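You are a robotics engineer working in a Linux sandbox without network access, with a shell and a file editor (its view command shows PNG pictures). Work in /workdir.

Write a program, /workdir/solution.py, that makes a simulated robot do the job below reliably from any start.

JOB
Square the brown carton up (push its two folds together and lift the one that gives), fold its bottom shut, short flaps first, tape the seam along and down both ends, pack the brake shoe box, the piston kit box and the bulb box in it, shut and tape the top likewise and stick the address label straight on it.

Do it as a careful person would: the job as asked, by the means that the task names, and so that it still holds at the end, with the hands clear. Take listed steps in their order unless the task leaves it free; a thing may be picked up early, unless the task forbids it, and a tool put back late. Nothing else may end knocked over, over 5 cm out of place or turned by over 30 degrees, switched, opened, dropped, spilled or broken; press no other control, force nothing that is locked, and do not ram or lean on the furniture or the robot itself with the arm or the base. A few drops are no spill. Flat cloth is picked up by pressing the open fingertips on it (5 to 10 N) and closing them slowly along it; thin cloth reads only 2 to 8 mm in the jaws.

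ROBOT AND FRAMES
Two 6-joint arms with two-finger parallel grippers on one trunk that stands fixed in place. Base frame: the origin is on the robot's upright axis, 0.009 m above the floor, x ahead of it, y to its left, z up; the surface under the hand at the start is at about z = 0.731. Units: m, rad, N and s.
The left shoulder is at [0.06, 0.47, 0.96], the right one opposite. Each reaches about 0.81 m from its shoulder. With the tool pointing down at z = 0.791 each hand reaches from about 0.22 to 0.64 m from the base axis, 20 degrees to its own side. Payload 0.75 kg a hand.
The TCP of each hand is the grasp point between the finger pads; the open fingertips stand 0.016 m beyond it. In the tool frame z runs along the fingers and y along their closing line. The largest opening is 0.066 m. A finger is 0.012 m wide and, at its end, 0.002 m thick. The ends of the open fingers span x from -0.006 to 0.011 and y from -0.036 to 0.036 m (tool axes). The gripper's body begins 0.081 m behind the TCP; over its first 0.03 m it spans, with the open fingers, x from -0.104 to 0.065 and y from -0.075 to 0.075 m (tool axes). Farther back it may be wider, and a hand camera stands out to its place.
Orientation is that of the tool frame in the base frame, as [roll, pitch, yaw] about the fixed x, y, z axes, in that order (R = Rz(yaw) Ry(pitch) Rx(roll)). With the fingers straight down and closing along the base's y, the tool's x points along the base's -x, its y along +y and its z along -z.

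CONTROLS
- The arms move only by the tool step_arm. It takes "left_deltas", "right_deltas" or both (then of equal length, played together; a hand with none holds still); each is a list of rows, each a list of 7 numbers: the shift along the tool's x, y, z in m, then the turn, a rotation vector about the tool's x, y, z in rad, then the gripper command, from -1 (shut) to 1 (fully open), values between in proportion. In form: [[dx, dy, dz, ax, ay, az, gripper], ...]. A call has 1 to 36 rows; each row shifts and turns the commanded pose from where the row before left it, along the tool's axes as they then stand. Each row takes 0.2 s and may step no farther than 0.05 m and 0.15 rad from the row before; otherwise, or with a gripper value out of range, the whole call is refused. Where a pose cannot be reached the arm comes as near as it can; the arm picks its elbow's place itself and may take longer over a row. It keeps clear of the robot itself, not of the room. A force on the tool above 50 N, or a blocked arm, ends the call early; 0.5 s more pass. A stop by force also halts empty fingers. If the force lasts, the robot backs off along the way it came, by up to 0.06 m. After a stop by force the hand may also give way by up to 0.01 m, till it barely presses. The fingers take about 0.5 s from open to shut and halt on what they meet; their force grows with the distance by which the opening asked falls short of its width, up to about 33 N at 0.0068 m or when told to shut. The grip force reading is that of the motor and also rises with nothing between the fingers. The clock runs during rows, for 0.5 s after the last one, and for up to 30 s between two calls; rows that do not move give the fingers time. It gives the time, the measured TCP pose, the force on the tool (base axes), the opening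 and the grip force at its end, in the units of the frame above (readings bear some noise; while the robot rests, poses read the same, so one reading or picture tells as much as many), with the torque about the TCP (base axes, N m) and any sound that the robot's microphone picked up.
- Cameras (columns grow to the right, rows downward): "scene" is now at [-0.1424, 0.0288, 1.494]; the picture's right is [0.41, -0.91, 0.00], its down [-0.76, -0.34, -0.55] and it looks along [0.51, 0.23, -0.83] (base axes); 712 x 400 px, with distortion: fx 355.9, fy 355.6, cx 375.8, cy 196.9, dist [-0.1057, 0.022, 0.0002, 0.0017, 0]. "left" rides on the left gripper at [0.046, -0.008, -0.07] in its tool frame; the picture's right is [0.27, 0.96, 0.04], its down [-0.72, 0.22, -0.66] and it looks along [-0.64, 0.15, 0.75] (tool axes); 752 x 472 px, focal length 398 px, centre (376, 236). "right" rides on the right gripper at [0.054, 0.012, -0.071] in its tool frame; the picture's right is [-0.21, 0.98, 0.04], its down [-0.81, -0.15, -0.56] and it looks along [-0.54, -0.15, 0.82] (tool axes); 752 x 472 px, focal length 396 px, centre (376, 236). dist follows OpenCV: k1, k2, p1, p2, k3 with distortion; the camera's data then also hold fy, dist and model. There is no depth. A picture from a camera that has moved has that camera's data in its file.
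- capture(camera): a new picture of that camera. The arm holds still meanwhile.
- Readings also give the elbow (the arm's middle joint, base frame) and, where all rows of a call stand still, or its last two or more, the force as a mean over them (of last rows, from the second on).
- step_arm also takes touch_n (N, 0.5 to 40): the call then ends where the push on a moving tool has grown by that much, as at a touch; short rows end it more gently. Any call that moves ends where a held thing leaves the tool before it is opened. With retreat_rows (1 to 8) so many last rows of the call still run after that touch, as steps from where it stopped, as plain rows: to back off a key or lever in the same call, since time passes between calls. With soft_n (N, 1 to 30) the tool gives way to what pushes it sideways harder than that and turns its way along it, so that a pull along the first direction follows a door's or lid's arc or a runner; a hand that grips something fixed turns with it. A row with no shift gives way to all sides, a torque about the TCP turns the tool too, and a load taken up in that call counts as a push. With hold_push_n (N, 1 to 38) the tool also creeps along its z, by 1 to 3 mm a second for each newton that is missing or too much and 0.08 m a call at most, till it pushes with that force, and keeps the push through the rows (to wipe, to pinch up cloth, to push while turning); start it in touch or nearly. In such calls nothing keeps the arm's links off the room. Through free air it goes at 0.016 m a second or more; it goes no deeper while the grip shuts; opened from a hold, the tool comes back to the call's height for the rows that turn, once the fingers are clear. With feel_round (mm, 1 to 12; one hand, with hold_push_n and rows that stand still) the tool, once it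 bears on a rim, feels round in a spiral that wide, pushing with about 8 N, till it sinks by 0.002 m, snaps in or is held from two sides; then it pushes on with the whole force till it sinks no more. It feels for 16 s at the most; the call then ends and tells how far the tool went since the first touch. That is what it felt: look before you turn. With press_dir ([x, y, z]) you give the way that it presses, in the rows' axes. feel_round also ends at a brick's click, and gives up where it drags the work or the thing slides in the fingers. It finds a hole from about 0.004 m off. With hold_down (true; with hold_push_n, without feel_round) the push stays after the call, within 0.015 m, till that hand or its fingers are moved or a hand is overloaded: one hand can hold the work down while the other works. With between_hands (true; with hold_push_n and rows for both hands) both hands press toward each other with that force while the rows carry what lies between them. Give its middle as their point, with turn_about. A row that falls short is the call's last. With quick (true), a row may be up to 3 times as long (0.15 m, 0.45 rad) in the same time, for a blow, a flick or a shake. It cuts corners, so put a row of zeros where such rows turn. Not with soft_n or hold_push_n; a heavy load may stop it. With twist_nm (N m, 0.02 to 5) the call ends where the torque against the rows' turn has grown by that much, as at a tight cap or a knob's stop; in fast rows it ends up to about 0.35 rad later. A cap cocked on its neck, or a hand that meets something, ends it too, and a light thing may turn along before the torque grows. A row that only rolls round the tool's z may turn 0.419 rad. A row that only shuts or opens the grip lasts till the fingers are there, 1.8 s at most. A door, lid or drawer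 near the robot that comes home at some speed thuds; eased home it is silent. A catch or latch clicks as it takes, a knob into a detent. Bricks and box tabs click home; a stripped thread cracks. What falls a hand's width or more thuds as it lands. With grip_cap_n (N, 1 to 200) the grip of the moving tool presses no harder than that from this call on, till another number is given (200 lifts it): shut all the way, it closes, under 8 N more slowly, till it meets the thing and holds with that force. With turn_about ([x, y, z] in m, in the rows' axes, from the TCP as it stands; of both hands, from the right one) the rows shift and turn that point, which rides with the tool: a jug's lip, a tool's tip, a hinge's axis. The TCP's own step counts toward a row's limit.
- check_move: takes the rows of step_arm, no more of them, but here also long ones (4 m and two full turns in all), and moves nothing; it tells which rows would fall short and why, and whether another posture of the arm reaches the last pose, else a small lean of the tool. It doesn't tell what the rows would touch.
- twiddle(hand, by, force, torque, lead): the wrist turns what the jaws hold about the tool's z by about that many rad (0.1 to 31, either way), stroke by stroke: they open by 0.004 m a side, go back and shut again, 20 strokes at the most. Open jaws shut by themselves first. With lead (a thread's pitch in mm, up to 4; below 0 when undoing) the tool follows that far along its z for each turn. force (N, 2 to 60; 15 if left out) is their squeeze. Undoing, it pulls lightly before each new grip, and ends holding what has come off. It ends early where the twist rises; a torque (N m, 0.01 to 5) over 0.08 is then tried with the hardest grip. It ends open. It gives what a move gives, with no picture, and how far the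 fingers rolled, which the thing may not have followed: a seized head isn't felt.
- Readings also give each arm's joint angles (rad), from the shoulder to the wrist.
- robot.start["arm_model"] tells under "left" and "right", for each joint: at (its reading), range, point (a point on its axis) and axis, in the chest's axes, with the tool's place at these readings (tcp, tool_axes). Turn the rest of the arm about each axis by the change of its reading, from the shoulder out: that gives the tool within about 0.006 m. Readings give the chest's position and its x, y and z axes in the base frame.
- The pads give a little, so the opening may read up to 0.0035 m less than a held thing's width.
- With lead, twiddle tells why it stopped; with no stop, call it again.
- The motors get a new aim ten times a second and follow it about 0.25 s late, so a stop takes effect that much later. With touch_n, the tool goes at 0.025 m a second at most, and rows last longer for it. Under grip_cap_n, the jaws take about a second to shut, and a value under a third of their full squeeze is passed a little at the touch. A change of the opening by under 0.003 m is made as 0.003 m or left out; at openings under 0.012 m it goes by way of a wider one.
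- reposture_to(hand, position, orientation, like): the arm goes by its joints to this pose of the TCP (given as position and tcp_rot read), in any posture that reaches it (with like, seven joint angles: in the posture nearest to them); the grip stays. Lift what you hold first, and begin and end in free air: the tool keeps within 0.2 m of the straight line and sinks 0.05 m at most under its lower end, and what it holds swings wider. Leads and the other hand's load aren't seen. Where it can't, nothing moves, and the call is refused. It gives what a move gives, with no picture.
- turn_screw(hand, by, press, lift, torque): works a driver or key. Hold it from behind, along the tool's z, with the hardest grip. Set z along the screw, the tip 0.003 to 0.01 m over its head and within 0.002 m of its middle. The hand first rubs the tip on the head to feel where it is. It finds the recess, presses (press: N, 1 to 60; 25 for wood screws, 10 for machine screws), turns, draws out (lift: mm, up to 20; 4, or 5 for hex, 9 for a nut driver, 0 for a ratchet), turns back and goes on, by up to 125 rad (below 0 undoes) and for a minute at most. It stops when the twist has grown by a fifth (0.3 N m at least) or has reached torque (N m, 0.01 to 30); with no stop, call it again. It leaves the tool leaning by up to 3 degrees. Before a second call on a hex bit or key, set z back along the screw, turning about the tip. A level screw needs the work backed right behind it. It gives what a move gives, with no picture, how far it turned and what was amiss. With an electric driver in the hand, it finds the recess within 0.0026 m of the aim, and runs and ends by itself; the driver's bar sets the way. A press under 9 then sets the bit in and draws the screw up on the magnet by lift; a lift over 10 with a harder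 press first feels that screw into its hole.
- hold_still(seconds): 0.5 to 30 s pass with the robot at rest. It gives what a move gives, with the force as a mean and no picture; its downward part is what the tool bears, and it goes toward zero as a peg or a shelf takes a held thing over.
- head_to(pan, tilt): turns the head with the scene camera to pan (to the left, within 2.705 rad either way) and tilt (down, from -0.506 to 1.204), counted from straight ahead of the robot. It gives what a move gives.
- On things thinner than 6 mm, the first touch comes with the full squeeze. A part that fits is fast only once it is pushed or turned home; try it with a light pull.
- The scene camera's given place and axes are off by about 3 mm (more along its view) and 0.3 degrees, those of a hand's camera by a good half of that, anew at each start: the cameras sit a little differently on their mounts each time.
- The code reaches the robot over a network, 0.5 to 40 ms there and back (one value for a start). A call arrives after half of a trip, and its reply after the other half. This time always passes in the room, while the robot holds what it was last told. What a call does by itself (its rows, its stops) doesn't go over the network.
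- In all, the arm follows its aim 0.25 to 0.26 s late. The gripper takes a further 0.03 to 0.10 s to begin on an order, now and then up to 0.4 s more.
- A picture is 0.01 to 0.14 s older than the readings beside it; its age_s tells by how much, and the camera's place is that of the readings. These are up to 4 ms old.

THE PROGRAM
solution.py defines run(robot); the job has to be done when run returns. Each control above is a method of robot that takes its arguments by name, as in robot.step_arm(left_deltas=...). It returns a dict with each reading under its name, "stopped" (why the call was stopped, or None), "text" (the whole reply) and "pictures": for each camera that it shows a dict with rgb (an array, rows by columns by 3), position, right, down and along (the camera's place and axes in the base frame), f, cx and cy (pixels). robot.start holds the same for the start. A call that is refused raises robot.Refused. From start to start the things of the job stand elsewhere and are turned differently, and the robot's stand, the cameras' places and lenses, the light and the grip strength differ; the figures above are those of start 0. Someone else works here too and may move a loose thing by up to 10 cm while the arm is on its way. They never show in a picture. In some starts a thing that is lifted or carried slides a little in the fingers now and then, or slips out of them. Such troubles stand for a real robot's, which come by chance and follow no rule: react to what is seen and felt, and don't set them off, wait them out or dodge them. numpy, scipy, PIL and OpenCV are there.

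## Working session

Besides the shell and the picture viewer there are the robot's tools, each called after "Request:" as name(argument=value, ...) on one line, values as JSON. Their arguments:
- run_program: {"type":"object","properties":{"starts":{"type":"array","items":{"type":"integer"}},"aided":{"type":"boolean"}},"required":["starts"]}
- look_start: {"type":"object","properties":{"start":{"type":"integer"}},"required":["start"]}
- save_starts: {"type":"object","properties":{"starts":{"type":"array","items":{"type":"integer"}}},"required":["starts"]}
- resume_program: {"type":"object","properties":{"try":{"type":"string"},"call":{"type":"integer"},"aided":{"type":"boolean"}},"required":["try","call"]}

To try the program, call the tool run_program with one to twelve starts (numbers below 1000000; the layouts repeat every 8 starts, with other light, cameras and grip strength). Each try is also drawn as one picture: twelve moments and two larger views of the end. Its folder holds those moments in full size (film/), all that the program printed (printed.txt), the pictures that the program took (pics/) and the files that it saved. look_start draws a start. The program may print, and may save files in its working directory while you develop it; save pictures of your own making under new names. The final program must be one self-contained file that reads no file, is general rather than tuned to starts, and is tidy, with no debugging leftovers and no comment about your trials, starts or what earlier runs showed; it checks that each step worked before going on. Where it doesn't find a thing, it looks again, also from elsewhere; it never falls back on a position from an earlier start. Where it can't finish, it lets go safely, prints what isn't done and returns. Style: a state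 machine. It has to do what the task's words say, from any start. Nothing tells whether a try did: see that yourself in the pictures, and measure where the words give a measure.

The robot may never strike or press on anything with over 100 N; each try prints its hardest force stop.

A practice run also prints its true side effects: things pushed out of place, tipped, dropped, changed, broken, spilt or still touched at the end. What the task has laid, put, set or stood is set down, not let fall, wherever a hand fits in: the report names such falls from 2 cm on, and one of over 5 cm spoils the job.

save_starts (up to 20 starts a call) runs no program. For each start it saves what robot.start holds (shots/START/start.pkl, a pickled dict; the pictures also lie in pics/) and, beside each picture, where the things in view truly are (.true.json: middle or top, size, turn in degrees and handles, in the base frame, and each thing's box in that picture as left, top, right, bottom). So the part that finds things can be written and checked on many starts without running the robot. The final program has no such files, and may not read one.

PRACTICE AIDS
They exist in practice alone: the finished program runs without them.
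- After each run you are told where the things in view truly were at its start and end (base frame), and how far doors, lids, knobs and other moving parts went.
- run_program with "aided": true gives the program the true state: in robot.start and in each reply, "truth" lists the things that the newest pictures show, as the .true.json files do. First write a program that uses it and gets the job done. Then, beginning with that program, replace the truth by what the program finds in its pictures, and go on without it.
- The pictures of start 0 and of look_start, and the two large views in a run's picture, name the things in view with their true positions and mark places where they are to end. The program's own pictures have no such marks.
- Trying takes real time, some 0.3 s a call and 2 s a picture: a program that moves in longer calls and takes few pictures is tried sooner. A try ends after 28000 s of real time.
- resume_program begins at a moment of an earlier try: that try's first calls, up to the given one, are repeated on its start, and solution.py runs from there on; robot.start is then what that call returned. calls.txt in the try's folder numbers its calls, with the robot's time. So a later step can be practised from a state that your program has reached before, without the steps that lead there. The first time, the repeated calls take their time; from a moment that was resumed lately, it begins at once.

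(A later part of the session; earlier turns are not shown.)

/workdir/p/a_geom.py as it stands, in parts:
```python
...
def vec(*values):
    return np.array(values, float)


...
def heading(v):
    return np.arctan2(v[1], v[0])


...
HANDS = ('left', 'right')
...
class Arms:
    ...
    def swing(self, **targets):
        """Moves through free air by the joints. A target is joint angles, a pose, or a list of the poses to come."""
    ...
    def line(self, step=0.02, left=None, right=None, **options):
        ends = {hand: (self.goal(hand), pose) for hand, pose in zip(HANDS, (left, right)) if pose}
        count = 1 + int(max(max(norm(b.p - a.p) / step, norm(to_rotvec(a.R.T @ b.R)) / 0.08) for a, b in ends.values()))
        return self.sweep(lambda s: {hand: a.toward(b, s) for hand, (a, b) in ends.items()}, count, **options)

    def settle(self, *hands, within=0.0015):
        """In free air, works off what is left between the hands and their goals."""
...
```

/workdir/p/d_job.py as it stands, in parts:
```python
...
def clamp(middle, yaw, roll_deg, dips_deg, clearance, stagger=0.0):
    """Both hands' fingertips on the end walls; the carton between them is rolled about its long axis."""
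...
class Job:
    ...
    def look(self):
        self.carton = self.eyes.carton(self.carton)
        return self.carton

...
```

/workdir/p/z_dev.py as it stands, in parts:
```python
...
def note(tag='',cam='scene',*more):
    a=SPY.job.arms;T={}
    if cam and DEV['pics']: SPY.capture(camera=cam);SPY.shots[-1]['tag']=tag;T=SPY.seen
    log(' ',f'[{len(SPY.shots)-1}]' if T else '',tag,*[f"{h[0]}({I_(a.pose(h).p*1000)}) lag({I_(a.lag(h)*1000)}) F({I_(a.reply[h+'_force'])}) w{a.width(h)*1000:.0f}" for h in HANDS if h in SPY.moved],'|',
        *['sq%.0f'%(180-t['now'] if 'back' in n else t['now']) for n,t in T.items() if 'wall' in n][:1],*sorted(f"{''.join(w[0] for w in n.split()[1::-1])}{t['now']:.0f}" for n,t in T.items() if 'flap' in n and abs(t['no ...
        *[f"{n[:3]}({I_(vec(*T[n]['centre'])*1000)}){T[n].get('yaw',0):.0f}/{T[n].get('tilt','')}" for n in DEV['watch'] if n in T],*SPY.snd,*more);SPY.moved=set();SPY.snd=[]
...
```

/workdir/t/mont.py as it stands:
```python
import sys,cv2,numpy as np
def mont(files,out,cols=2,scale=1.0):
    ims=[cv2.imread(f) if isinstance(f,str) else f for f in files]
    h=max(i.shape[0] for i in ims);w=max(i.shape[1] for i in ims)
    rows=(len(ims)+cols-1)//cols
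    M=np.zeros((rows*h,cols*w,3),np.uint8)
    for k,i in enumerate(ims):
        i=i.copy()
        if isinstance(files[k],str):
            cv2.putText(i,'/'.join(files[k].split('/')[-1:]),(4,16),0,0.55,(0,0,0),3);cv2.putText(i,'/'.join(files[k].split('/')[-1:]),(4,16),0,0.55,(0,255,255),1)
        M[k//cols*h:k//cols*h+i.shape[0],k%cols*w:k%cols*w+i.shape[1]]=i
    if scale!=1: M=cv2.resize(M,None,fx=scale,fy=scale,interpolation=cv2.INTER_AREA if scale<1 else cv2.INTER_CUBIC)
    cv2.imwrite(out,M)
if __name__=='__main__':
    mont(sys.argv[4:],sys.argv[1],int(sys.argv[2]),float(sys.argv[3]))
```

```bash
cd /workdir && cat p/b_things.py p/c_dev_eyes.py p/d_job.py p/z_dev.py; cat mk2
```

```text
# ---------------------------------------------------------------- the things

LENGTH, WIDTH, HEIGHT, CARD = 0.22, 0.15, 0.101, 0.004
FLAP = (0.076, 0.075, 0.076, 0.075)
NEAR, RIGHT, FAR, LEFT = range(4)
OPEN, SHUT = np.zeros(4), np.full(4, np.pi / 2)

GUN_GRIP, GUN_ROLLER, ROLLER_RADIUS = vec(-0.055, -0.017, -0.004), vec(0.141, -0.05, 0), 0.0125
GUN_WEIGHT = 3.5
GUN_IN_HAND = np.diag([1.0, -1, -1])


@dataclass
class Carton:
    """p is the tube's middle; R has x along the long walls and z toward the end that is worked on."""
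    p: np.ndarray
    R: np.ndarray
    corner: float
    upper: np.ndarray
    lower: np.ndarray

    def wall(self, side):
        """The middle of a wall, with x along it and y inward."""
        along = (X, level(self.corner), -X, -level(self.corner))
        R = self.R @ np.column_stack([along[side], np.cross(Z, along[side]), Z])
        return Pose(self.p + self.R @ along[side - 1] * (WIDTH, LENGTH)[side % 2] / 2 - R[:, 1] * CARD / 2, R)

    def flap(self, side, angle, end=1):
        """The middle of a flap's crease, with z along the flap as it stands at that angle."""
        wall = self.wall(side)
        return Pose(wall.at(0, 0, end * (HEIGHT / 2 - CARD * (side % 2))), wall.R @ turn(X, -end * angle))

    def lid(self):
        """The middle of the seam once the upper flaps are shut."""
        return Pose(self.p + self.R[:, 2] * (HEIGHT + CARD) / 2, self.R)


class Eyes:
    def __init__(s,robot,arms): s.robot=robot;s.arms=arms;s.table=0.7327
    def carton(s,guess=None):
        note('look');T=SPY.T;f=T['brown carton'];o=vec(*f['centre']);u=level(rad(f['yaw']));u*=-np.sign(u[1])
        sq=[rad(180-t['now'] if 'back' in n else t['now']) for n,t in list(SPY.seen.items())+list(T.items()) if 'wall' in n][0]
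        if f['tilt']<45:
            R=np.column_stack([u,Z,np.cross(u,Z)]);return Carton(o+R@(level(sq)*0.075+Y*0.002),R,sq,OPEN,OPEN)
        w=np.cross(Z,u);R=np.column_stack([u,w,Z]);up=SPY.job.upright;k=-1 if up else 1
        if up: sq=np.pi-sq
        names=['back','right','front','left'] if up else ['front','right','back','left']
        return Carton(o+k*R@(level(sq)*0.075+Y*0.002),R,sq,rad([T.get(f"{n} {'top' if up else 'bottom'} flap",{}).get('now',0) for n in names]),SHUT if up else OPEN)
    def thing(s,n):
        t=SPY.T[n];return Pose(vec(*t['centre']),turn(Z,rad(t['yaw'])))
    def gun(s):
        note('look');return s.thing('red tape gun') if 'red tape gun' in SPY.T else Pose(vec(0.512,-0.348,0.762),turn(Z,rad(-6)))


# ---------------------------------------------------------------- the job

PARK = {hand: Pose(vec(0.33, -0.35 * SIDE[hand], 1.12), axes(-Z, -X)) for hand in HANDS}


def clamp(middle, yaw, roll_deg, dips_deg, clearance, stagger=0.0):
    """Both hands' fingertips on the end walls; the carton between them is rolled about its long axis."""
    along = level(yaw)
    poses = {}
    for hand, dip, roll in zip(HANDS, rad(dips_deg) * np.ones(2), rad(roll_deg) * np.ones(2)):
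        inward, up = -SIDE[hand] * along, turn(along, roll) @ Z
        spot = middle - inward * (LENGTH / 2 + CARD + clearance + 0.006 * abs(sin(dip))) + up * SIDE[hand] * stagger / 2
        poses[hand] = fingertips(spot, axes(inward * cos(dip) - up * sin(dip), -up))
    return poses


def pinch(carton, hand, side, angle_deg, gap=None):
    """The hand at its own end of a long flap that stands at that angle."""
    flap = carton.flap(side, rad(angle_deg))
    inward = -SIDE[hand] * carton.R[:, 0]
    R = axes(inward * cos(rad(22)) - flap.R[:, 2] * sin(rad(22)), -flap.R[:, 2])
    return fingertips(flap.at(0, 0, 0.048) - inward * (LENGTH / 2 - 0.022), R, gap)


def gun_hand(lid, along, height, lean_deg):
    """The right hand's pose for a place of the roller; the handle leans by lean_deg the way the gun travels."""
    u, lean = lid.R[:, 0], rad(lean_deg)
    gun = np.column_stack([u * sin(lean) - Z * cos(lean), u * cos(lean) + Z * sin(lean), -lid.R[:, 1]])
    return Pose(lid.at(along, 0, height) + gun @ (GUN_GRIP - GUN_ROLLER), gun @ GUN_IN_HAND)


class Job:
    def __init__(self, robot):
        self.arms = Arms(robot)
        self.eyes = Eyes(robot, self.arms)
        self.state = 'prepare'
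        self.upright = False
        self.carton = self.gun_home = None

    def run(self):
        while self.state != 'done':
            checkpoint(self)  #D
            self.state = getattr(self, self.state)()
        checkpoint(self)  #D

    def look(self):
        self.carton = self.eyes.carton(self.carton)
        return self.carton

    def prepare(self):
        self.arms.reply = self.arms.robot.head_to(pan=0, tilt=0.95)
        for h, o in zip(HANDS, DEVOFF[3]): self.arms.offset[h] = rad(o); self.arms.aim[h] += rad(o)  #D
        for hand in HANDS:
            self.arms.take_up(hand)
        return 'square'

    def square(self):
        arms, carton = self.arms, self.look()
        u, foot = carton.R[:, 0], carton.wall(NEAR).at(0, -CARD / 2, 0)

        def left(height, out, tilt_deg=20):
            return fingertips(foot - u * (LENGTH / 2 + out) + Z * height, axes(dipped(u, 90 - tilt_deg), -u), 0.053, x=-0.004)

        def right(height, out, tilt_deg=25):
            return fingertips(foot + u * (LENGTH / 2 + WIDTH + out) + Z * height, axes(dipped(-u, 90 - tilt_deg), u), 0.053, x=-0.002)

        def opened(angle):
            shift = np.interp(angle, [24, 70], [-0.01, 0.08])
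            radius = WIDTH - np.interp(angle, [12, 24, 60, 80, 95, 120], [0.036, 0.014, 0.004, 0.002, 0.004, 0.002])
            height = CARD + radius * sin(rad(angle)) + np.interp(angle, [12, 50], [0.02, 0])
            give = np.interp(angle, [12, 24, 50, 80, 96], [-0.004, 0, 0.003, 0.002, 0.008])
            return {'left': left(np.interp(angle, [12, 24, 50, 96], [0.002, 0.012, 0.012, 0.03]), give - shift, np.interp(angle, [40, 96], [20, 56])),
                    'right': right(height, shift + radius * cos(rad(angle)) - WIDTH, np.interp(angle, [20, 60, 90, 135], [25, 30, 25, 15]))}

        arms.swing(left=left(0.06, 0.01), right=right(0.06, 0.012))
        arms.line(0.01, left(0.015, 0.008), right(0.02, 0.008))
        arms.settle(*HANDS)
        arms.line(0.005, left(0.002, 0.006), right(0.011, 0.006))
        arms.settle('right')
        height = 0.011
        for out in (-0.004, -0.012, -0.02, -0.03, -0.04, -0.048):
            arms.line(0.005, right=right(height, out))
            height += 0.7 * (right(0.011, out).p - arms.pose('right').p)[2]
        arms.line(0.005, right=right(0.045, -0.048))
        note('up')  #D
        arms.sweep(lambda s: opened(12 + 84 * s), 35)
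        note('96')  #D
        arms.line(0.01, left(0.05, -0.04, 56))
        arms.line(0.025, left(0.2, 0.15, 40))
        arms.sweep(lambda s: {'right': opened(96 + 49 * s)['right']}, 20)
        note('145')  #D
        arms.line(0.008, right=arms.pose('right').moved(Z * 0.09 + u * 0.05), rest=6)
        arms.line(0.025, right=right(0.25, 0.1, 40))
        return 'stand'

    def work_place(self):
        return vec(0.395, -0.09, self.eyes.table), rad(-63)

    def stand(self):
        arms, carton = self.arms, self.look()
        yaw, grip = heading(carton.R[:, 0]), carton.p + carton.R @ (level(carton.corner) * 0.023 + Z * 0.012)
        place, new_yaw = self.work_place()
        place = place + level(new_yaw + np.pi / 2) * 0.023 + Z * (HEIGHT / 2 + FLAP[NEAR] + 0.012)
        dips, new_dips = vec(15, 15), vec(-8, -13)
        arms.gap = dict.fromkeys(HANDS, 0.043)
        arms.swing(**clamp(grip + Z * 0.15, yaw, 0, dips, 0.08))
        arms.line(**clamp(grip, yaw, 0, dips, 0.025, 0.005))
        arms.line(**clamp(grip, yaw, 0, dips, 0.01, 0.005))
        arms.settle(*HANDS)
        keys = [(grip, yaw, 0, dips, 0.01), (grip, yaw, 0, dips, -0.008), (grip + vec(-0.03, 0, 0.095), yaw, 0, dips, -0.008),
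                (place + Z * 0.048, new_yaw, -90, new_dips, -0.008), (place, new_yaw, -90, new_dips, -0.008), (place, new_yaw, -90, new_dips, 0.025)]
        for a, b, count in zip(keys, keys[1:], (6, 8, 22, 8, 8)):
            arms.sweep(lambda s: clamp(*mix(a, b, s), 0.005), count)
            note()  #D
        arms.line(**clamp(place + Z * 0.12, new_yaw, -90, new_dips, 0.05))
        return 'fold_short'

    def fold_short(self):
        arms, found = self.arms, self.look()
        skew = found.corner - np.pi / 2

        def push(angle_deg, squared, off=0.0, up=0.0):
            carton = replace(found, R=turn(Z, skew * squared) @ found.R, corner=found.corner - skew * min(squared, 1))
            u, w = carton.R[:, 0], carton.R[:, 1]
            poses = {}
            for hand, side in zip(HANDS, (LEFT, RIGHT)):
                dip = np.interp(angle_deg, [0, 90, 120, 145], [45, 52, 68, 80])
                R = turn(u, rad(8)) @ axes(dipped(-SIDE[hand] * u, dip), -w)
                poses[hand] = fingertips(carton.flap(side, rad(angle_deg)).at(0, -0.003 - off, 0.045) + w * 0.012 + Z * up, R, 0)
            return poses

        arms.swing(**{hand: [push(0, 0, 0.06, 0.02)[hand], push(90, 1)[hand], push(140, 1)[hand]] for hand in HANDS})
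        arms.line(**push(0, 0, 0.012))
        arms.settle(*HANDS, within=0.003)
        most = 130 if self.upright else 142
        keys = [(0, 0, 0.012), (0, 0, 0), (35, 0, 0), (55, 0.9, 0), (70, 1.5, 0), (100, 1.8, 0), (most, 1.8, 0), (65, 1.8, 0.01)]
        for a, b, count in zip(keys, keys[1:], (3, 7, 6, 6, 8, 10, 12)):
            arms.sweep(lambda s: push(*mix(a, b, s)), count)
            note(b[0])  #D
        arms.line(**push(30, 1.8, 0.03, 0.08))
        arms.swing(**PARK)
        if min(self.look().upper[[LEFT, RIGHT]]) < rad(55): return 'done'  #D
        return 'fold_long'

    def fold_long(self):
        arms, carton = self.arms, self.look()
        lid, start = carton.lid(), deg(carton.upper[FAR])
        u, w = carton.R[:, 0], carton.R[:, 1]

        def hold(up):
            return fingertips(lid.at(-0.052, 0.012, up - 0.016), turn(u, rad(14)) @ axes(dipped(-u, 67), -w), WIDE, y=0.035)

        def roll(a, b):
            arms.sweep(lambda s: {'left': pinch(carton, 'left', FAR, a + (b - a) * s)}, 1 + int(abs(b - a) / 4))

        grip = pinch(carton, 'left', FAR, start, 0.04)
        arms.swing(left=[grip.back(0.08).moved(Z * 0.03), grip, pinch(carton, 'left', FAR, 80)], right=hold(0.14))
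        arms.line(left=grip.back(0.05))
        arms.line(left=grip, right=hold(0.06))
        arms.settle(*HANDS, within=0.002)
        arms.jaws('left', 0, 15)
        arms.line(0.005, right=hold(0))
        note('held')  #D
        roll(start, 44)
        note('44')  #D
        arms.line(0.01, right=hold(0.14))
        arms.swing(right=PARK['right'])
        roll(44, 76)
        roll(76, 38)
        arms.jaws('left', 0.03)
        arms.line(left=pinch(carton, 'left', FAR, 38).back(0.07))
        arms.swing(left=PARK['left'])
        return 'press_flaps'

    def take_gun(self):
        arms, gun = self.arms, self.eyes.gun()
        self.gun_home = gun
        grip = Pose(gun.at(*GUN_GRIP), gun.R @ GUN_IN_HAND, 0.05)
        arms.swing(right=grip.back(0.2))
        arms.line(right=grip.back(0.05))
        arms.line(0.01, right=grip)
        arms.settle('right')
        arms.jaws('right', 0)
        note('grip')  #D
        arms.line(0.008, right=replace(grip, gap=0).back(0.04))
        arms.line(right=replace(grip, gap=0).back(0.25))
        return 'tape'

    def press_flaps(self):
        arms, carton = self.arms, self.look()
        u, w = carton.R[:, 0], carton.R[:, 1]
        near, far = deg(carton.upper[[NEAR, FAR]])

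        def left(angle_deg, off=0.0, gap=0.0, lean_deg=12):
            spot = carton.flap(FAR, rad(angle_deg)).at(0.05, -0.002 - off, 0.047)
            R = turn(u, rad(-lean_deg)) @ axes(dipped(u, 62), -Z)
            return fingertips(spot, R, gap, x=0.009, y=gap / 2 + 0.001)

        def right(angle_deg, off=0.0):
            spot = carton.flap(NEAR, rad(angle_deg)).at(-0.02, -0.003 - off, 0.047)
            return fingertips(spot, axes(dipped(unit(2 * w - u), 45 + angle_deg / 7), -u), 0)

        arms.swing(left=left(far, 0.012).back(0.08), right=[right(near, 0.05).moved(Z * 0.06), right(90)])
        arms.line(left=left(far, 0.012), right=right(near, 0.012))
        arms.line(0.005, left(far), right(near, 0.002))
        arms.sweep(lambda s: {'left': left(far + (90 - far) * s)}, 11)
        arms.line(0.004, arms.pressing('left', left(90), -Z * 10))
        note('pinned')  #D
        arms.sweep(lambda s: {'right': right(near + (90 - near) * s, -0.004)}, 18)
        arms.line(0.004, left(90, -0.005), arms.pressing('right', right(90), -Z * 7))
        note('flat')  #D
        arms.sweep(lambda s: {'left': left(90, -0.005, 0.052 * s)}, 8)
        note('open')  #D
        arms.line(0.004, arms.pressing('left', left(90, 0, 0.052, 0), -Z * 14))
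        note('pressed')  #D
        arms.line(0.01, right=right(90).back(0.08))
        arms.swing(right=PARK['right'])
        return 'take_gun'

    def tape(self):
        arms, carton = self.arms, self.look()
        lid, u, w = carton.lid(), carton.R[:, 0], carton.R[:, 1]
        end, top = LENGTH / 2 + CARD + ROLLER_RADIUS, ROLLER_RADIUS
        bias, now = np.zeros(2), [end + 0.03, 0.03, -25, 0, 0]

        def at(along, height, lean_deg, push_u, push_z):
            along, height = vec(along, height) + bias
            pose = arms.pressing('right', gun_hand(lid, along, height, lean_deg), u * push_u + Z * push_z, lid.at(along, 0, height))
            return {'right': arms.pressing('right', pose, Z * GUN_WEIGHT, pose.at(*GUN_IN_HAND @ -GUN_GRIP))}

        def roll(*key, step=0.005, rest=1, feel=None):
            count = 1 + int(max(norm(np.subtract(key, now)[:2]) / step, abs(key[2] - now[2]) / 3))
            arms.sweep(lambda s: at(*mix(now, key, s)), count, rest)
            now[:] = key
            roller = lid.R.T @ (arms.pose('right').at(*GUN_IN_HAND @ (GUN_ROLLER - GUN_GRIP)) - lid.p)
            if feel is not None:
                bias[feel] = np.clip(roller[2 * feel] - key[feel], -0.015, 0.015)
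            note(I_([key[0]*1000, key[1]*1000, *key[2:]]), 'scene', 'roller', I_(roller * 1000), 'e', I_((arms.aim['right'] - arms.joints('right')) * 1000))  #D
            return roller[::2] - bias

        def hold(up):
            away = -u * cos(rad(70)) + w * sin(rad(70))
            return fingertips(lid.at(-0.085, 0.058, up), axes(dipped(-away, 55), np.cross(Z, away)), 0)

        arms.swing(right=[gun_hand(lid, *now[:3]), gun_hand(lid, end, -0.045, -30), gun_hand(lid, 0, 0, 10), gun_hand(lid, -end, -0.045, 52)])
        roll(end + 0.015, -0.048, -30, 0, 0, step=0.015)
        for f in (4, 5, 5):
            roll(end, -0.048, -30, -f, 0, rest=3, feel=0)
        roll(end, -0.005, -30, -5, 0, feel=0)
        for height in np.arange(0.005, 0.04, 0.005):
            along, risen = roll(end - 0.003, height, -30, -5, 0)
            if along < end - 0.008:
                break
        bias[1] = risen - top
        roll(end - 0.016, top + 0.003, -29, -2, 0)
        roll(end - 0.024, top, -28, 0, -8, feel=1)
        roll(0.07, top, -15, 0, -10, feel=1)
        arms.line(0.01, left=arms.pose('left').moved(Z * 0.04 - u * 0.01))
        arms.swing(left=hold(0.03))
        arms.line(0.005, left=arms.pressing('left', hold(0), -Z * 15))
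        note('hold')  #D
        roll(0, top, 8, 0, -10, feel=1)
        roll(-0.06, top, 25, 0, -10, feel=1)
        roll(-0.105, top, 40, 0, -8, feel=1)
        roll(-end - 0.004, top - 0.003, 48, 0, -5)
        roll(-end - 0.004, -0.015, 56, 0, 0)
        roll(-end, -0.017, 56, 5, 0, rest=3, feel=0)
        roll(-end, -0.017, 56, 6, 0, rest=3, feel=0)
        roll(-end, -0.055, 56, 6, 0)
        roll(-end, -0.055, 35, 6, 0)
        roll(-end - 0.025, -0.05, 25, 0, 0)
        roll(-end - 0.04, 0.06, 15, 0, 0, step=0.012)
        roll(0.1, 0.1, 0, 0, 0, step=0.02)
        arms.line(0.01, left=hold(0.06))
        return 'put_gun'

    def put_gun(self):
        arms, gun = self.arms, self.gun_home
        grip = Pose(gun.at(*GUN_GRIP), gun.R @ GUN_IN_HAND)
        arms.swing(left=PARK['left'], right=grip.back(0.25))
        arms.line(right=grip.back(0.04))
        arms.line(0.005, right=grip, rest=3)
        note('down')  #D
        arms.jaws('right', 0.05)
        arms.line(right=grip.back(0.2))
        arms.swing(right=PARK['right'])
        return 'label' if self.upright else 'flip'

    def pack_place(self):
        return vec(0.37, -0.035, self.eyes.table), rad(-90)

    def flip(self):
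        arms, carton = self.arms, self.look()
        yaw, grip = heading(carton.R[:, 0]), carton.p - Z * 0.022
        place, new_yaw = self.pack_place()
        place = place + Z * (HEIGHT / 2 + CARD / 2 + 0.022)
        roll = vec(-160, -180)
        keys = [(grip + Z * 0.13, yaw, roll, -22, 0.05), (grip, yaw, roll, -22, 0.012), (grip, yaw, roll, -22, -0.009),
                (grip + Z * 0.05, yaw, roll, -22, -0.009), ((grip + place) / 2 + Z * 0.07, (yaw + new_yaw) / 2, roll + 90, 0, -0.009),
                (place + Z * 0.07, new_yaw, roll + 180, 22, -0.009), (place, new_yaw, roll + 180, 22, -0.009),
                (place, new_yaw, roll + 180, 22, 0.025), (place + Z * 0.14, new_yaw, roll + 180, 22, 0.07)]
        arms.gap = dict.fromkeys(HANDS, 0.055)
        arms.swing(**{hand: [clamp(*key)[hand] for key in keys] for hand in HANDS})
        for a, b, count in zip(keys, keys[1:], (10, 6, 6, 20, 20, 10, 6, 9)):
            arms.sweep(lambda s: clamp(*mix(a, b, s)), count)
            note()  #D
            if a is keys[0]: note('', 'left'); note('', 'right')  #D
        arms.swing(**PARK)
        self.upright = True
        note()  #D
        return 'done'


import pickle, base64, traceback, time, zlib
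np.set_printoptions(precision=4,suppress=True,linewidth=200)
DEVOFF={0:[[0.32,0,-0.45,-0.54,1.11,-2.83],[-1.31,-0.1,-0.1,3.11,0.6,-1.52]],3:[[0.56,-0.14,0.57,-0.97,-1.76,-2.38],[0.9,-0.33,0.94,-0.86,-3.14,3.08]]}
def log(*a):
    with open('log.txt','a') as f: print(*a,file=f)
I_=lambda v:','.join(str(int(round(x))) for x in v)
class Spy:
    def __init__(s,robot): s.r=robot;s.start=robot.start;s.Refused=robot.Refused;s.n=DEV['call'];s.shots=[];s.T={};s.seen={};s.moved=set();s.saves=[];s.trace=[];s.job=None;s.snd=[]
    def __getattr__(s,name):
        def f(**k):
            r=getattr(s.r,name)(**k);s.n+=1
            if name=='capture':
                a=s.job.arms;p=dict(r['pictures'][k['camera']]);p['rgb']=cv2.imencode('.png',p['rgb'])[1].ravel()
                s.shots.append(dict(cam=k['camera'],tag=s.job.state,pic=p,q={h:a.joints(h) for h in HANDS},r={k:v for k,v in a.reply.items() if k!='pictures'},truth=r.get('truth'),n=s.n))
                s.seen={t['name'].replace('brown carton ',''):t for t in r.get('truth') or []};s.T.update(s.seen)
            else:
                s.moved|={h for h in HANDS if h+'_deltas' in k}
                s.trace.append((s.n,s.job.state,{h:s.job.arms.aim[h] for h in HANDS},{k:v for k,v in r.items() if k not in('pictures','truth')}))
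                if r.get('stopped'): log('  STOP',s.n,r['stopped'])
                s.snd+=[l[7:] for l in r['text'].split('\n') if l.startswith('heard')]
                ex=[l for l in r['text'].split('\n') if not any(k in l for k in('time_s','_position','tcp_rot','_force','mean force','torque:','gripper_w','joint angles','elbow:','chest','head pan','joints allow','stops so','stopped in','heard'))]
                if ex and name!='check_move': log('  note',s.n,ex)
            return r
        return f
def note(tag='',cam='scene',*more):
    a=SPY.job.arms;T={}
    if cam and DEV['pics']: SPY.capture(camera=cam);SPY.shots[-1]['tag']=tag;T=SPY.seen
    log(' ',f'[{len(SPY.shots)-1}]' if T else '',tag,*[f"{h[0]}({I_(a.pose(h).p*1000)}) lag({I_(a.lag(h)*1000)}) F({I_(a.reply[h+'_force'])}) w{a.width(h)*1000:.0f}" for h in HANDS if h in SPY.moved],'|',
        *['sq%.0f'%(180-t['now'] if 'back' in n else t['now']) for n,t in T.items() if 'wall' in n][:1],*sorted(f"{''.join(w[0] for w in n.split()[1::-1])}{t['now']:.0f}" for n,t in T.items() if 'flap' in n and abs(t['now'])>1.5 and not(SPY.job.upright and 'bottom' in n and t['now']>88)),
        *[f"{n[:3]}({I_(vec(*T[n]['centre'])*1000)}){T[n].get('yaw',0):.0f}/{T[n].get('tilt','')}" for n in DEV['watch'] if n in T],*SPY.snd,*more);SPY.moved=set();SPY.snd=[]
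def checkpoint(job):
    d={k:v for k,v in job.__dict__.items() if k not in('arms','eyes')}
    SPY.saves.append((job.state,SPY.n,pickle.dumps((plain(d),plain({k:v for k,v in job.arms.__dict__.items() if k not in('robot','reply')}),plain({k:v for k,v in job.eyes.__dict__.items() if k not in('robot','arms')}),SPY.T)),{k:v for k,v in job.arms.reply.items() if k!='pictures'}))
    log(f"== {len(SPY.saves)-1} {job.state} call {SPY.n} t={job.arms.reply['time_s']:.0f}")
    if len(SPY.saves)>DEV['count'] or (len(SPY.saves)>1 and job.state==DEV['stop']): raise KeyboardInterrupt
def plain(v):
    if hasattr(v,'__dataclass_fields__'): return ('@',type(v).__name__,plain(v.__dict__))
    if isinstance(v,dict): return {k:plain(x) for k,x in v.items()}
    return [plain(x) for x in v] if isinstance(v,list) else v
def rich(v):
    if isinstance(v,tuple) and len(v)==3 and isinstance(v[0],str) and v[0]=='@': return globals()[v[1]](**rich(v[2]))
    if isinstance(v,dict): return {k:rich(x) for k,x in v.items()}
    return [rich(x) for x in v] if isinstance(v,list) else v
def run(robot):
    global SPY
    SPY=Spy(robot);job=SPY.job=Job(SPY)
    if DEV['saved']:
        a,b,c,SPY.T=pickle.loads(base64.b64decode(DEV['saved']));job.__dict__.update(rich(a));job.arms.__dict__.update(rich(b));job.eyes.__dict__.update(rich(c))
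    if DEV['state']: job.state=DEV['state']
    try: job.run()
    except KeyboardInterrupt: pass
    except Exception: log(traceback.format_exc()[-700:]);print('EXCEPTION')
    pickle.dump(SPY.shots,open('log.pkl','wb'));pickle.dump((SPY.saves,SPY.trace),open('saves.pkl','wb'))
#!/usr/bin/env python3
# mk2 [-r RUN -i SAVE] [-state S] [-stop S] [-n count] [-w watch,..] [-q] [-final]
import argparse,glob,pickle,base64,re
ap=argparse.ArgumentParser()
for o in('-r','-state','-stop'): ap.add_argument(o)
ap.add_argument('-i',type=int,default=-1);ap.add_argument('-n',type=int,default=999);ap.add_argument('-w',default='brown carton');ap.add_argument('-q',action='store_true');ap.add_argument('-final',action='store_true')
a=ap.parse_args();F=sorted(glob.glob('/workdir/p/*.py'))
if a.final: s=''.join(l for f in F if 'dev' not in f for l in open(f) if not l.rstrip().endswith('#D')).rstrip()+'\n'
else:
    D=dict(call=0,saved=None,state=a.state,stop=a.stop,count=a.n,watch=a.w.split(','),pics=not a.q,reply=None)
    if a.r:
        run=sorted(glob.glob('/workdir/runs/'+a.r+'*'))[-1];st,n,blob,r=pickle.load(open(run+'/saves.pkl','rb'))[0][a.i]
        D.update(call=n,saved=base64.b64encode(blob).decode());pickle.dump(r,open('/tmp/reply.pkl','wb'));print('resume',run.split('/')[-1],'call',n,st)
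    s=''.join(open(f).read() for f in F)+f'DEV={D!r}\n'
open('/workdir/solution.py','w').write(s);compile(s,'solution.py','exec')
```

Request:
resume_program(try="060_start3", call=24, aided=true)

```text
start 3: the program ran to its end; ended at 323 s after 182 calls; force stops 3, the hardest at 62 N; side effects: none; picture: runs/066_start3/film.png
truly, at the start (base frame, m): brown carton middle [0.428, 0.043, 0.735], turned -87.0 degrees; brake shoe box middle [0.302, 0.265, 0.755], turned -77.0 degrees; brown carton inside top [0.383, 0.041, 0.811], turned -87.0 degrees; piston kit box middle [0.388, 0.317, 0.757], turned -77.0 degrees; bulb box middle [0.465, 0.276, 0.753], turned -92.0 degrees; address label middle [0.573, 0.283, 0.808], turned -82.0 degrees; label feeder middle [0.598, 0.287, 0.77], turned -82.0 degrees; brown carton left bottom flap middle [0.341, 0.074, 0.741], turned to 0.0 degrees (shut 90.0, open 0.0); brown carton front bottom flap middle [0.339, 0.038, 0.735], turned to 0.0 degrees (shut 90.0, open 0.0); brown carton back bottom flap middle [0.348, -0.111, 0.744], turned to 0.0 degrees (shut 90.0, open 0.0); brown carton left wall middle [0.426, 0.078, 0.741], turned to 2.0 degrees (shut 90.0, open 0.0); brown carton back wall middle [0.436, -0.106, 0.744], turned to 178.0 degrees (shut 90.0, open 0.0); brown carton left top flap middle [0.511, 0.083, 0.741], turned to 0.0 degrees (shut 90.0, open 0.0); brown carton front top flap middle [0.517, 0.048, 0.735], turned to 0.0 degrees (shut 90.0, open 0.0); brown carton back top flap middle [0.525, -0.101, 0.744], turned to 0.0 degrees (shut 90.0, open 0.0)
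truly, at the end (base frame, m): brown carton middle [0.354, -0.048, 0.859], turned -85.0 degrees; brake shoe box middle [0.302, 0.265, 0.755], turned -77.0 degrees; brown carton inside top [0.43, -0.041, 0.904], turned -85.0 degrees; piston kit box middle [0.388, 0.317, 0.757], turned -77.0 degrees; bulb box middle [0.465, 0.276, 0.753], turned -92.0 degrees; address label middle [0.573, 0.283, 0.808], turned -82.0 degrees; brown carton right bottom flap middle [0.439, -0.118, 0.906], turned to 89.9 degrees (shut 90.0, open 0.0); brown carton right wall middle [0.441, -0.156, 0.859], turned to 87.4 degrees (shut 90.0, open 0.0); brown carton front bottom flap middle [0.392, -0.045, 0.91], turned to 90.2 degrees (shut 90.0, open 0.0); brown carton left wall middle [0.42, 0.067, 0.859], turned to 87.4 degrees (shut 90.0, open 0.0); brown carton left bottom flap middle [0.422, 0.029, 0.906], turned to 89.9 degrees (shut 90.0, open 0.0); brown carton back bottom flap middle [0.469, -0.044, 0.91], turned to 90.2 degrees (shut 90.0, open 0.0); brown carton right top flap middle [0.441, -0.156, 0.774], turned to 0.0 degrees (shut 90.0, open 0.0); red tape gun middle [0.508, -0.341, 0.762], turned -6.0 degrees
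truly, parts that move: brown carton left bottom flap turns from 90 (shut) to 0 (open) degrees: 0 at the start, 0 to 136.6 on the way, 89.9 at the end; brown carton front bottom flap turns from 90 (shut) to 0 (open) degrees: 0 at the start, 0 to 90.3 on the way, 90.2 at the end; brown carton back bottom flap turns from 90 (shut) to 0 (open) degrees: 0 at the start, 0 to 90.3 on the way, 90.2 at the end; brown carton left wall turns from 90 (shut) to 0 (open) degrees: 2 at the start, 2 to 135 on the way, 87.4 at the end; brown carton back wall turns from 90 (shut) to 0 (open) degrees: 178 at the start, 45 to 178 on the way, 92.6 at the end; brown carton left top flap turns from 90 (shut) to 0 (open) degrees: 0 at the start, 0 to 0 on the way, 0 at the end; brown carton front top flap turns from 90 (shut) to 0 (open) degrees: 0 at the start, -5.5 to 7.1 on the way, 0.4 at the end; brown carton back top flap turns from 90 (shut) to 0 (open) degrees: 0 at the start, -0.8 to 5.8 on the way, 1.2 at the end
```

```bash
cd /workdir && ./LL | tail -60
```

```text
  [13] 65 lag(0,0,2) lag(1,-2,-1) | sq89 bl71 br65 bro(325,-123,859)-64/90
  [14] look lag(2,-1,0) lag(2,2,0) | sq89 bl71 br65 bro(325,-123,859)-64/90
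== 2 fold_long call 65 t=103
  [15] look | sq89 bl71 br65 bro(325,-123,859)-64/90
  [16] held lag(1,3,-1) lag(4,-5,-7) | sq88 bl97 br93 tf2 bro(322,-125,859)-64/90
  [17] 44 lag(-3,1,-6) | sq88 bb38 bl99 br94 tf2 bro(322,-126,859)-64/90
== 3 press_flaps call 86 t=144
  [18] look lag(2,-2,-1) lag(2,1,0) | sq88 bb34 bl83 br88 tf2 bro(328,-127,859)-61/90
  [19] pinned lag(-2,4,-21) lag(2,1,2) | sq88 bb90 bl90 br90 tf6 bro(322,-128,861)-61/90
  [20] flat lag(-5,-1,-8) lag(0,-4,-9) | sq87 bb88 bf88 bl90 tb4 tf3 bro(327,-127,859)-61/90
  [21] open lag(-9,-3,-9) | sq87 bb85 bf90 bl90 tb4 tf3 bro(326,-128,859)-61/90
  [22] pressed lag(-11,3,-28) | sq88 bb89 bf90 bl90 tb4 tf4 bro(326,-128,859)-61/90
== 4 take_gun call 102 t=172
  [23] look lag(4,0,2) | sq88 bb90 bf90 bl90 br90 tf6 bro(323,-129,859)-61/90
  [24] grip lag(-1,0,-1) | sq88 bb90 bf90 bl90 br90 tf6 bro(323,-130,859)-61/90
== 5 tape call 110 t=188
  [25] look lag(2,1,9) | sq88 bb90 bf90 bl90 br90 tf6 bro(323,-130,859)-61/90
  [26] 142,-48,-30,0,0 lag(1,-1,4) | sq88 bb90 bf90 bl90 br90 tf6 bro(323,-130,859)-61/90 roller 142,0,-48 e 0,-3,-5,7,-3,6
  [27] 126,-48,-30,-4,0 lag(-2,7,9) | sq88 bb90 bf90 bl90 br90 tf6 bro(323,-130,859)-61/90 roller 128,-2,-52 e 17,-12,-4,4,-5,33
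  [28] 126,-48,-30,-5,0 lag(-1,7,9) | sq88 bb90 bf90 bl90 br90 tf6 bro(323,-130,859)-61/90 roller 127,-3,-53 e 15,-11,-6,3,-6,44
  [29] 126,-48,-30,-5,0 lag(-2,8,8) | sq88 bb90 bf90 bl90 br90 tf6 bro(323,-130,859)-61/90 roller 127,-2,-52 e 15,-11,-5,-1,-5,42
  [30] 126,-5,-30,-5,0 lag(0,5,12) | sq88 bb90 bf90 bl90 br90 tf6 bro(323,-130,859)-61/90 roller 126,-4,-13 e 12,-11,-12,7,-7,50
  [31] 124,5,-30,-5,0 lag(-2,6,12) | sq88 bb90 bf90 bl90 br90 tf6 bro(323,-130,859)-61/90 rip roller 124,-3,-3 e 12,-12,-10,-3,-12,56
  [32] 124,10,-30,-5,0 lag(0,4,7) | sq88 bb90 bf90 bl90 tf6 bro(323,-130,859)-61/90 rip roller 119,-2,9 e 7,-4,-7,3,-11,37
  [33] 124,15,-30,-5,0 lag(1,0,8) | sq88 bb90 bf90 bl90 tf6 bro(323,-130,859)-61/90 roller 110,-3,17 e 0,-6,-8,4,-8,5
  [34] 110,16,-29,-2,0 lag(1,0,9) | sq88 bb90 bf90 bl90 tf6 bro(323,-130,859)-61/90 roller 105,-2,19 e 4,-10,-10,14,2,-5
  [35] 103,12,-28,0,-8 lag(-2,2,0) | sq88 bb90 bf90 bl90 tf6 bro(322,-130,859)-61/90 roller 102,-3,10 e 4,-2,2,-7,0,-60
  [36] 70,12,-15,0,-10 lag(2,3,-9) | sq88 bb90 bf90 bl90 tf7 bro(322,-130,859)-61/90 rip roller 71,-4,8 e -3,19,-3,-24,7,-28
  [37] hold lag(0,3,-28) | sq88 bb90 bf90 bl90 tf7 bro(322,-130,859)-61/90
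  [38] 0,12,8,0,-10 lag(0,4,-14) | sq88 bb90 bf90 bl90 tf6 bro(322,-130,859)-61/90 rip, rip roller 3,-1,10 e 2,23,3,4,10,4
  [39] -60,12,25,0,-10 lag(-1,4,-13) | sq88 bb90 bf90 bl90 tf6 bro(322,-130,859)-61/90 rip roller -55,-3,11 e 2,18,2,9,11,37
  [40] -105,12,40,0,-8 lag(-1,4,-9) | sq88 bb90 bf90 bl90 br90 tf6 bro(322,-130,859)-61/90 rip, rip roller -101,-4,10 e 2,16,-5,9,10,39
  [41] -130,10,48,0,-5 lag(0,2,4) | sq88 bb90 bf90 bl90 tf6 bro(322,-130,859)-61/90 roller -136,-5,-6 e 1,4,-11,-10,-4,-22
  [42] -130,-15,56,0,0 lag(-2,1,4) | sq88 bb90 bf90 bl90 tf6 bro(322,-130,859)-61/90 roller -132,0,-16 e 1,-1,0,-20,-1,-19
  [43] -126,-17,56,5,0 lag(5,-3,7) | sq88 bb90 bf90 bl90 br90 tf6 bro(322,-130,859)-61/90 roller -123,2,-18 e -8,-9,6,-19,-6,-29
  [44] -126,-17,56,6,0 lag(9,-6,13) | sq88 bb90 bf90 bl90 br90 tf6 bro(323,-130,859)-61/90 rip roller -121,1,-24 e -16,-21,6,-12,-6,-44
  [45] -126,-55,56,6,0 lag(8,-3,1) | sq88 bb90 bf90 bl90 br90 tf6 bro(323,-130,859)-61/90 rip roller -117,1,-53 e -13,1,0,-11,-6,-44
  [46] -126,-55,35,6,0 lag(13,-7,4) | sq88 bb90 bf90 bl90 tf6 bro(323,-130,859)-61/90 roller -119,0,-55 e -22,-6,1,-4,-8,-44
  [47] -152,-50,25,0,0 lag(0,-1,15) | sq88 bb90 bf90 bl90 tf6 bro(323,-130,859)-61/90 roller -145,-1,-59 e -1,-20,-3,-14,-2,-5
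  [48] -166,60,15,0,0 lag(-1,-3,15) | sq88 bb90 bf90 bl90 tf6 bro(323,-130,859)-61/90 snap roller -160,0,50 e -1,-19,-10,-7,4,-14
  [49] 100,100,0,0,0 lag(-2,-4,8) | sq88 bb90 bf90 bl90 tf6 bro(323,-130,859)-61/90 roller 103,0,95 e -6,-14,0,-31,-6,19
== 6 put_gun call 165 t=255
  [50] down lag(1,-1,-1) lag(-1,2,-2) | sq88 bb90 bf90 bl90 bro(323,-129,859)-61/90
== 7 flip call 174 t=280
  [51] look lag(0,1,-1) | sq88 bb90 bf90 bl90 bro(323,-129,859)-61/90
  [52]  lag(0,0,0) lag(-4,0,-12) | sq88 bb90 bf90 bl90 bro(323,-129,859)-61/90
  [53]  | sq88 bb90 bf90 bl90 bro(323,-129,859)-61/90
  [54]  | sq88 bb90 bf90 bl90 bro(323,-129,859)-61/90
  [55]  lag(1,-6,6) lag(-9,7,-10) | sq88 bb90 bf90 bl90 bro(324,-133,860)-59/90
  [56]  lag(0,-4,10) lag(-6,12,4) | sq88 bb90 bf90 bl90 bro(325,-135,860)-59/90
  [57]  lag(3,0,-1) lag(-14,14,-9) | sq87 bb90 bf90 bl90 br90 tf-6 bro(332,-87,859)-72/91
  [58]  lag(-2,-4,1) lag(-26,13,-33) | sq87 bb90 bf90 bl90 br90 bro(342,-47,859)-81/89
  STOP 191 stopped in row 3 (right hand): the force on the tool passed its limit at 53 N (the readings are from after the stop); the commanded pose is now the measured one
  [59]  lag(1,0,0) lag(0,0,0) | sq87 bb90 bf90 bl90 br90 tf-2 bro(345,-47,859)-81/90
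  STOP 195 stopped in row 4 (right hand): the force on the tool passed its limit at 53 N (the readings are from after the stop); the commanded pose is now the measured one
  [60]  lag(0,0,0) lag(0,0,0) | sq87 bb90 bf90 bl90 br90 tf-4 bro(354,-45,859)-81/90
  STOP 199 stopped in row 4 (right hand): the force on the tool passed its limit at 62 N (the readings are from after the stop); the commanded pose is now the measured one
  [61]  lag(0,1,0) lag(0,0,0) | sq87 bb90 bf90 bl90 br90 bro(350,-54,866)-82/90
  [62]  lag(3,0,-3) lag(1,1,0) | sq87 bro(354,-48,859)-85/90
== 8 done call 206 t=323
```

```bash
cd /workdir && python3 t/v.py -i=52,53,54,56,58,59 -n 3 -s 0.8
```

```text
(no output)
```

View /workdir/t/a.png

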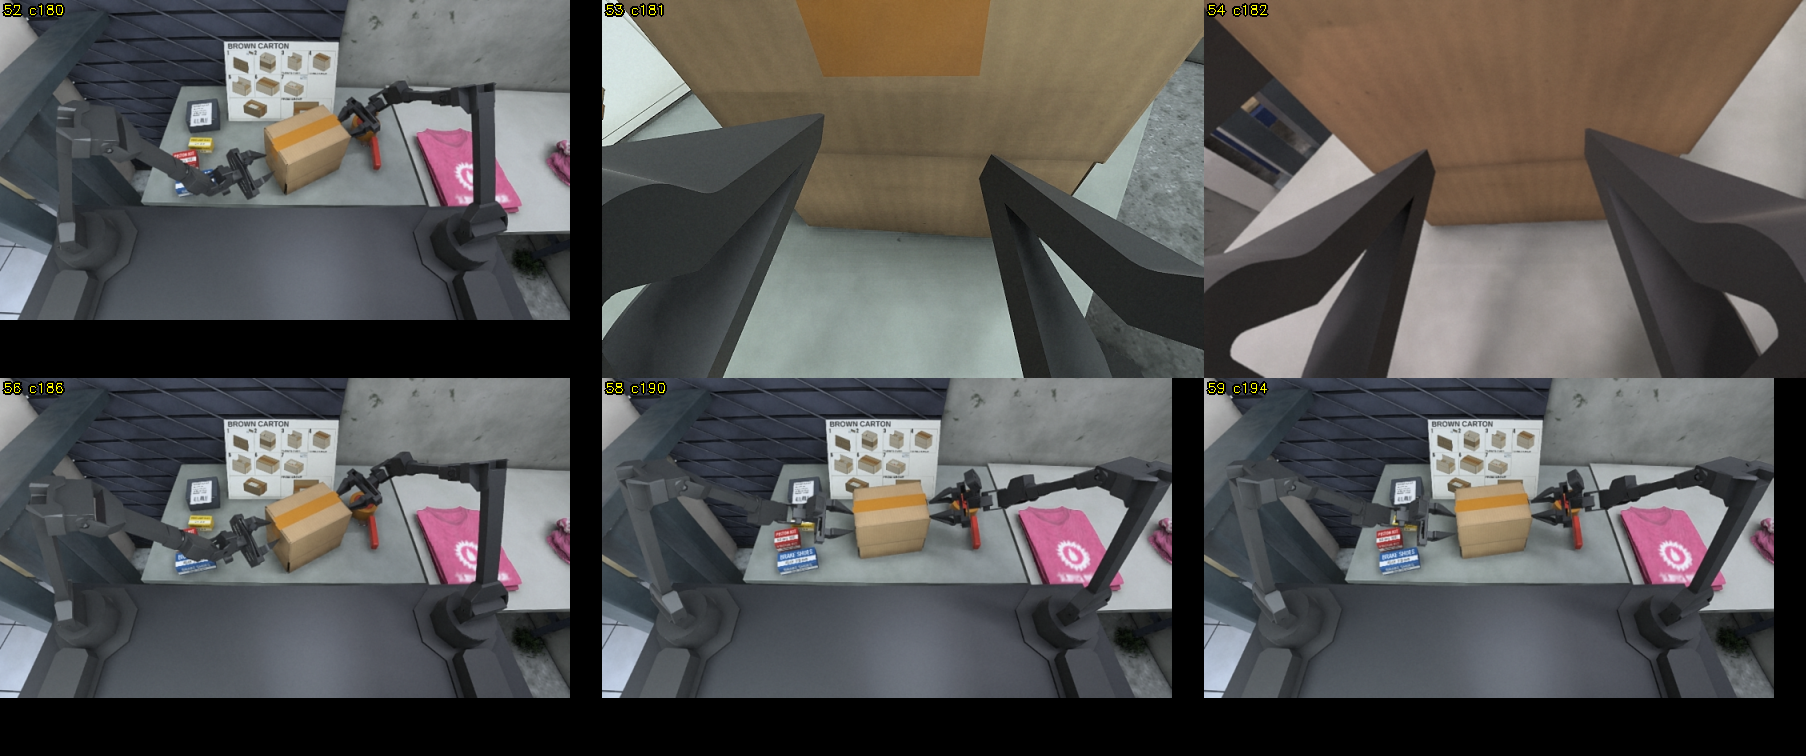

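```bash
cd /workdir && python3 t/v.py -i=55,56,57,58,62,51 -n 3 -c 250,90,260,180 -s 2.3
```

```text
(no output)
```

View /workdir/t/a.png

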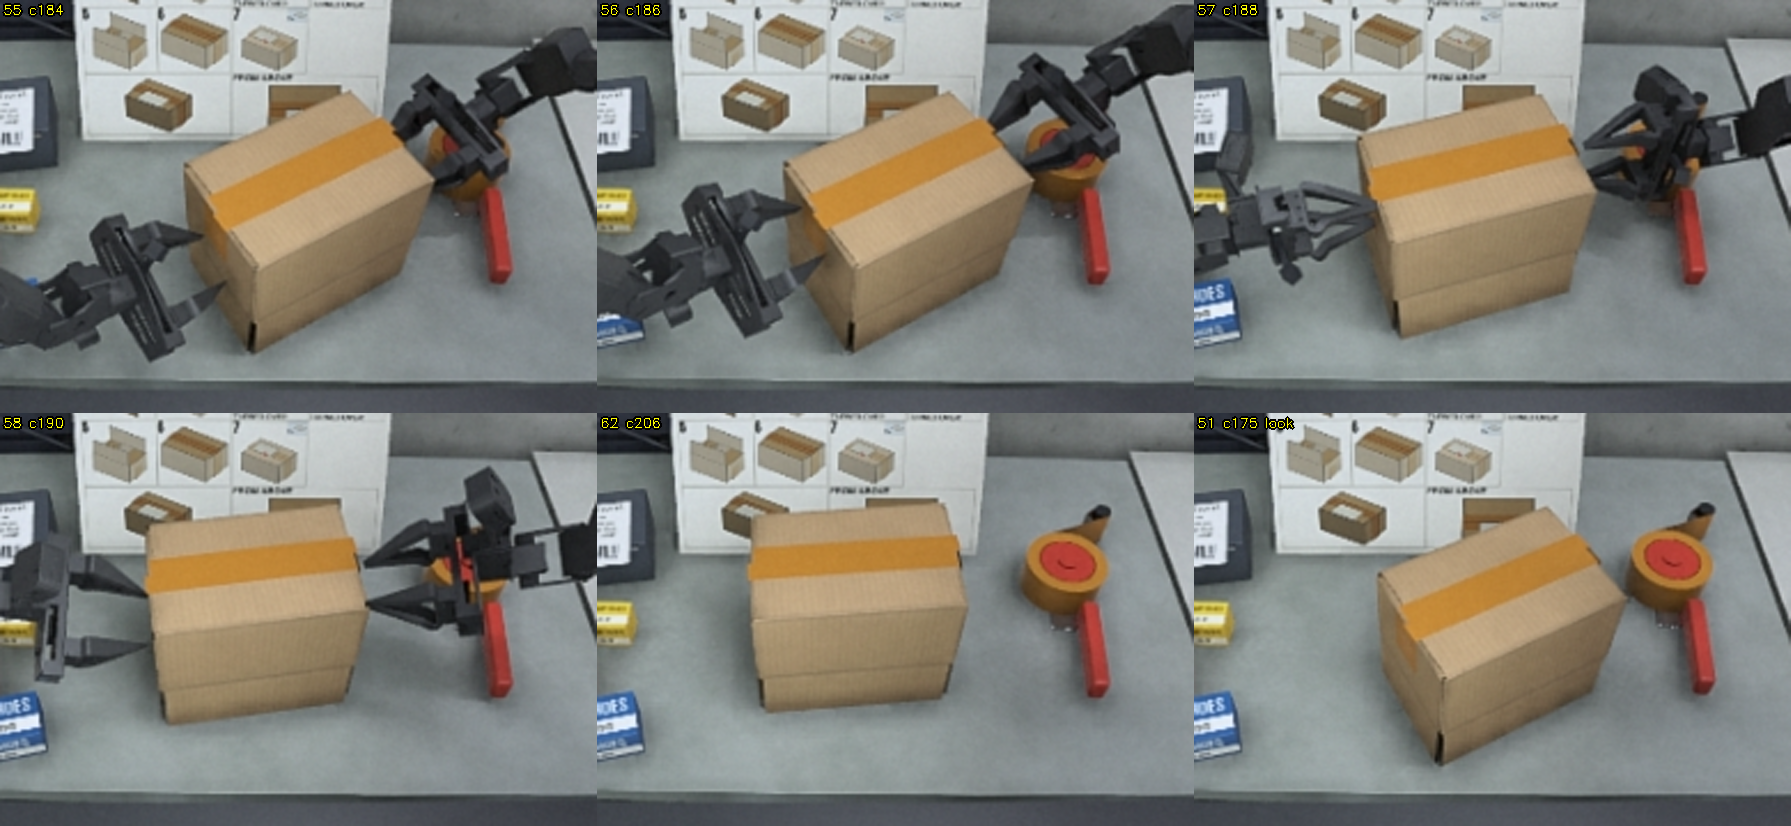

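```bash
cd /workdir && cat > p/y_dev_exp.py <<'E'
def exp(self):
    arms, carton = self.arms, self.look()
    yaw, grip = heading(carton.R[:, 0]), carton.p + Z * 0.02
    arms.gap = dict.fromkeys(HANDS, 0.055)
    roll = vec(-160, -180)
    arms.swing(**clamp(grip + Z * 0.1, yaw, roll, -22, 0.05))
    arms.line(**clamp(grip + Z * 0.02, yaw, roll, -15, 0.03))
    note('', 'left'); note('', 'right')
    for dip, d in ((-22, -0.009), (-22, -0.014), (-16, -0.009), (-10, -0.009)):
        carton = self.look(); yaw, grip = heading(carton.R[:, 0]), carton.p + Z * 0.025
        arms.line(**clamp(grip, yaw, roll, dip, 0.012))
        arms.settle(*HANDS)
        arms.line(0.004, **clamp(grip, yaw, roll, dip, d), rest=3)
        note(f'{dip} {d}')
        arms.line(0.004, **clamp(grip + Z * 0.015, yaw, roll, dip, d), rest=3)
        note('up')
        arms.line(0.004, **clamp(grip, yaw, roll, dip, d))
        arms.line(0.004, **clamp(grip, yaw, roll, dip, 0.012))
    return 'done'
Job.exp = exp
E
./mk2 -r 066 -i 7 -state exp
```

```text
resume 066_start3 call 174 flip
```

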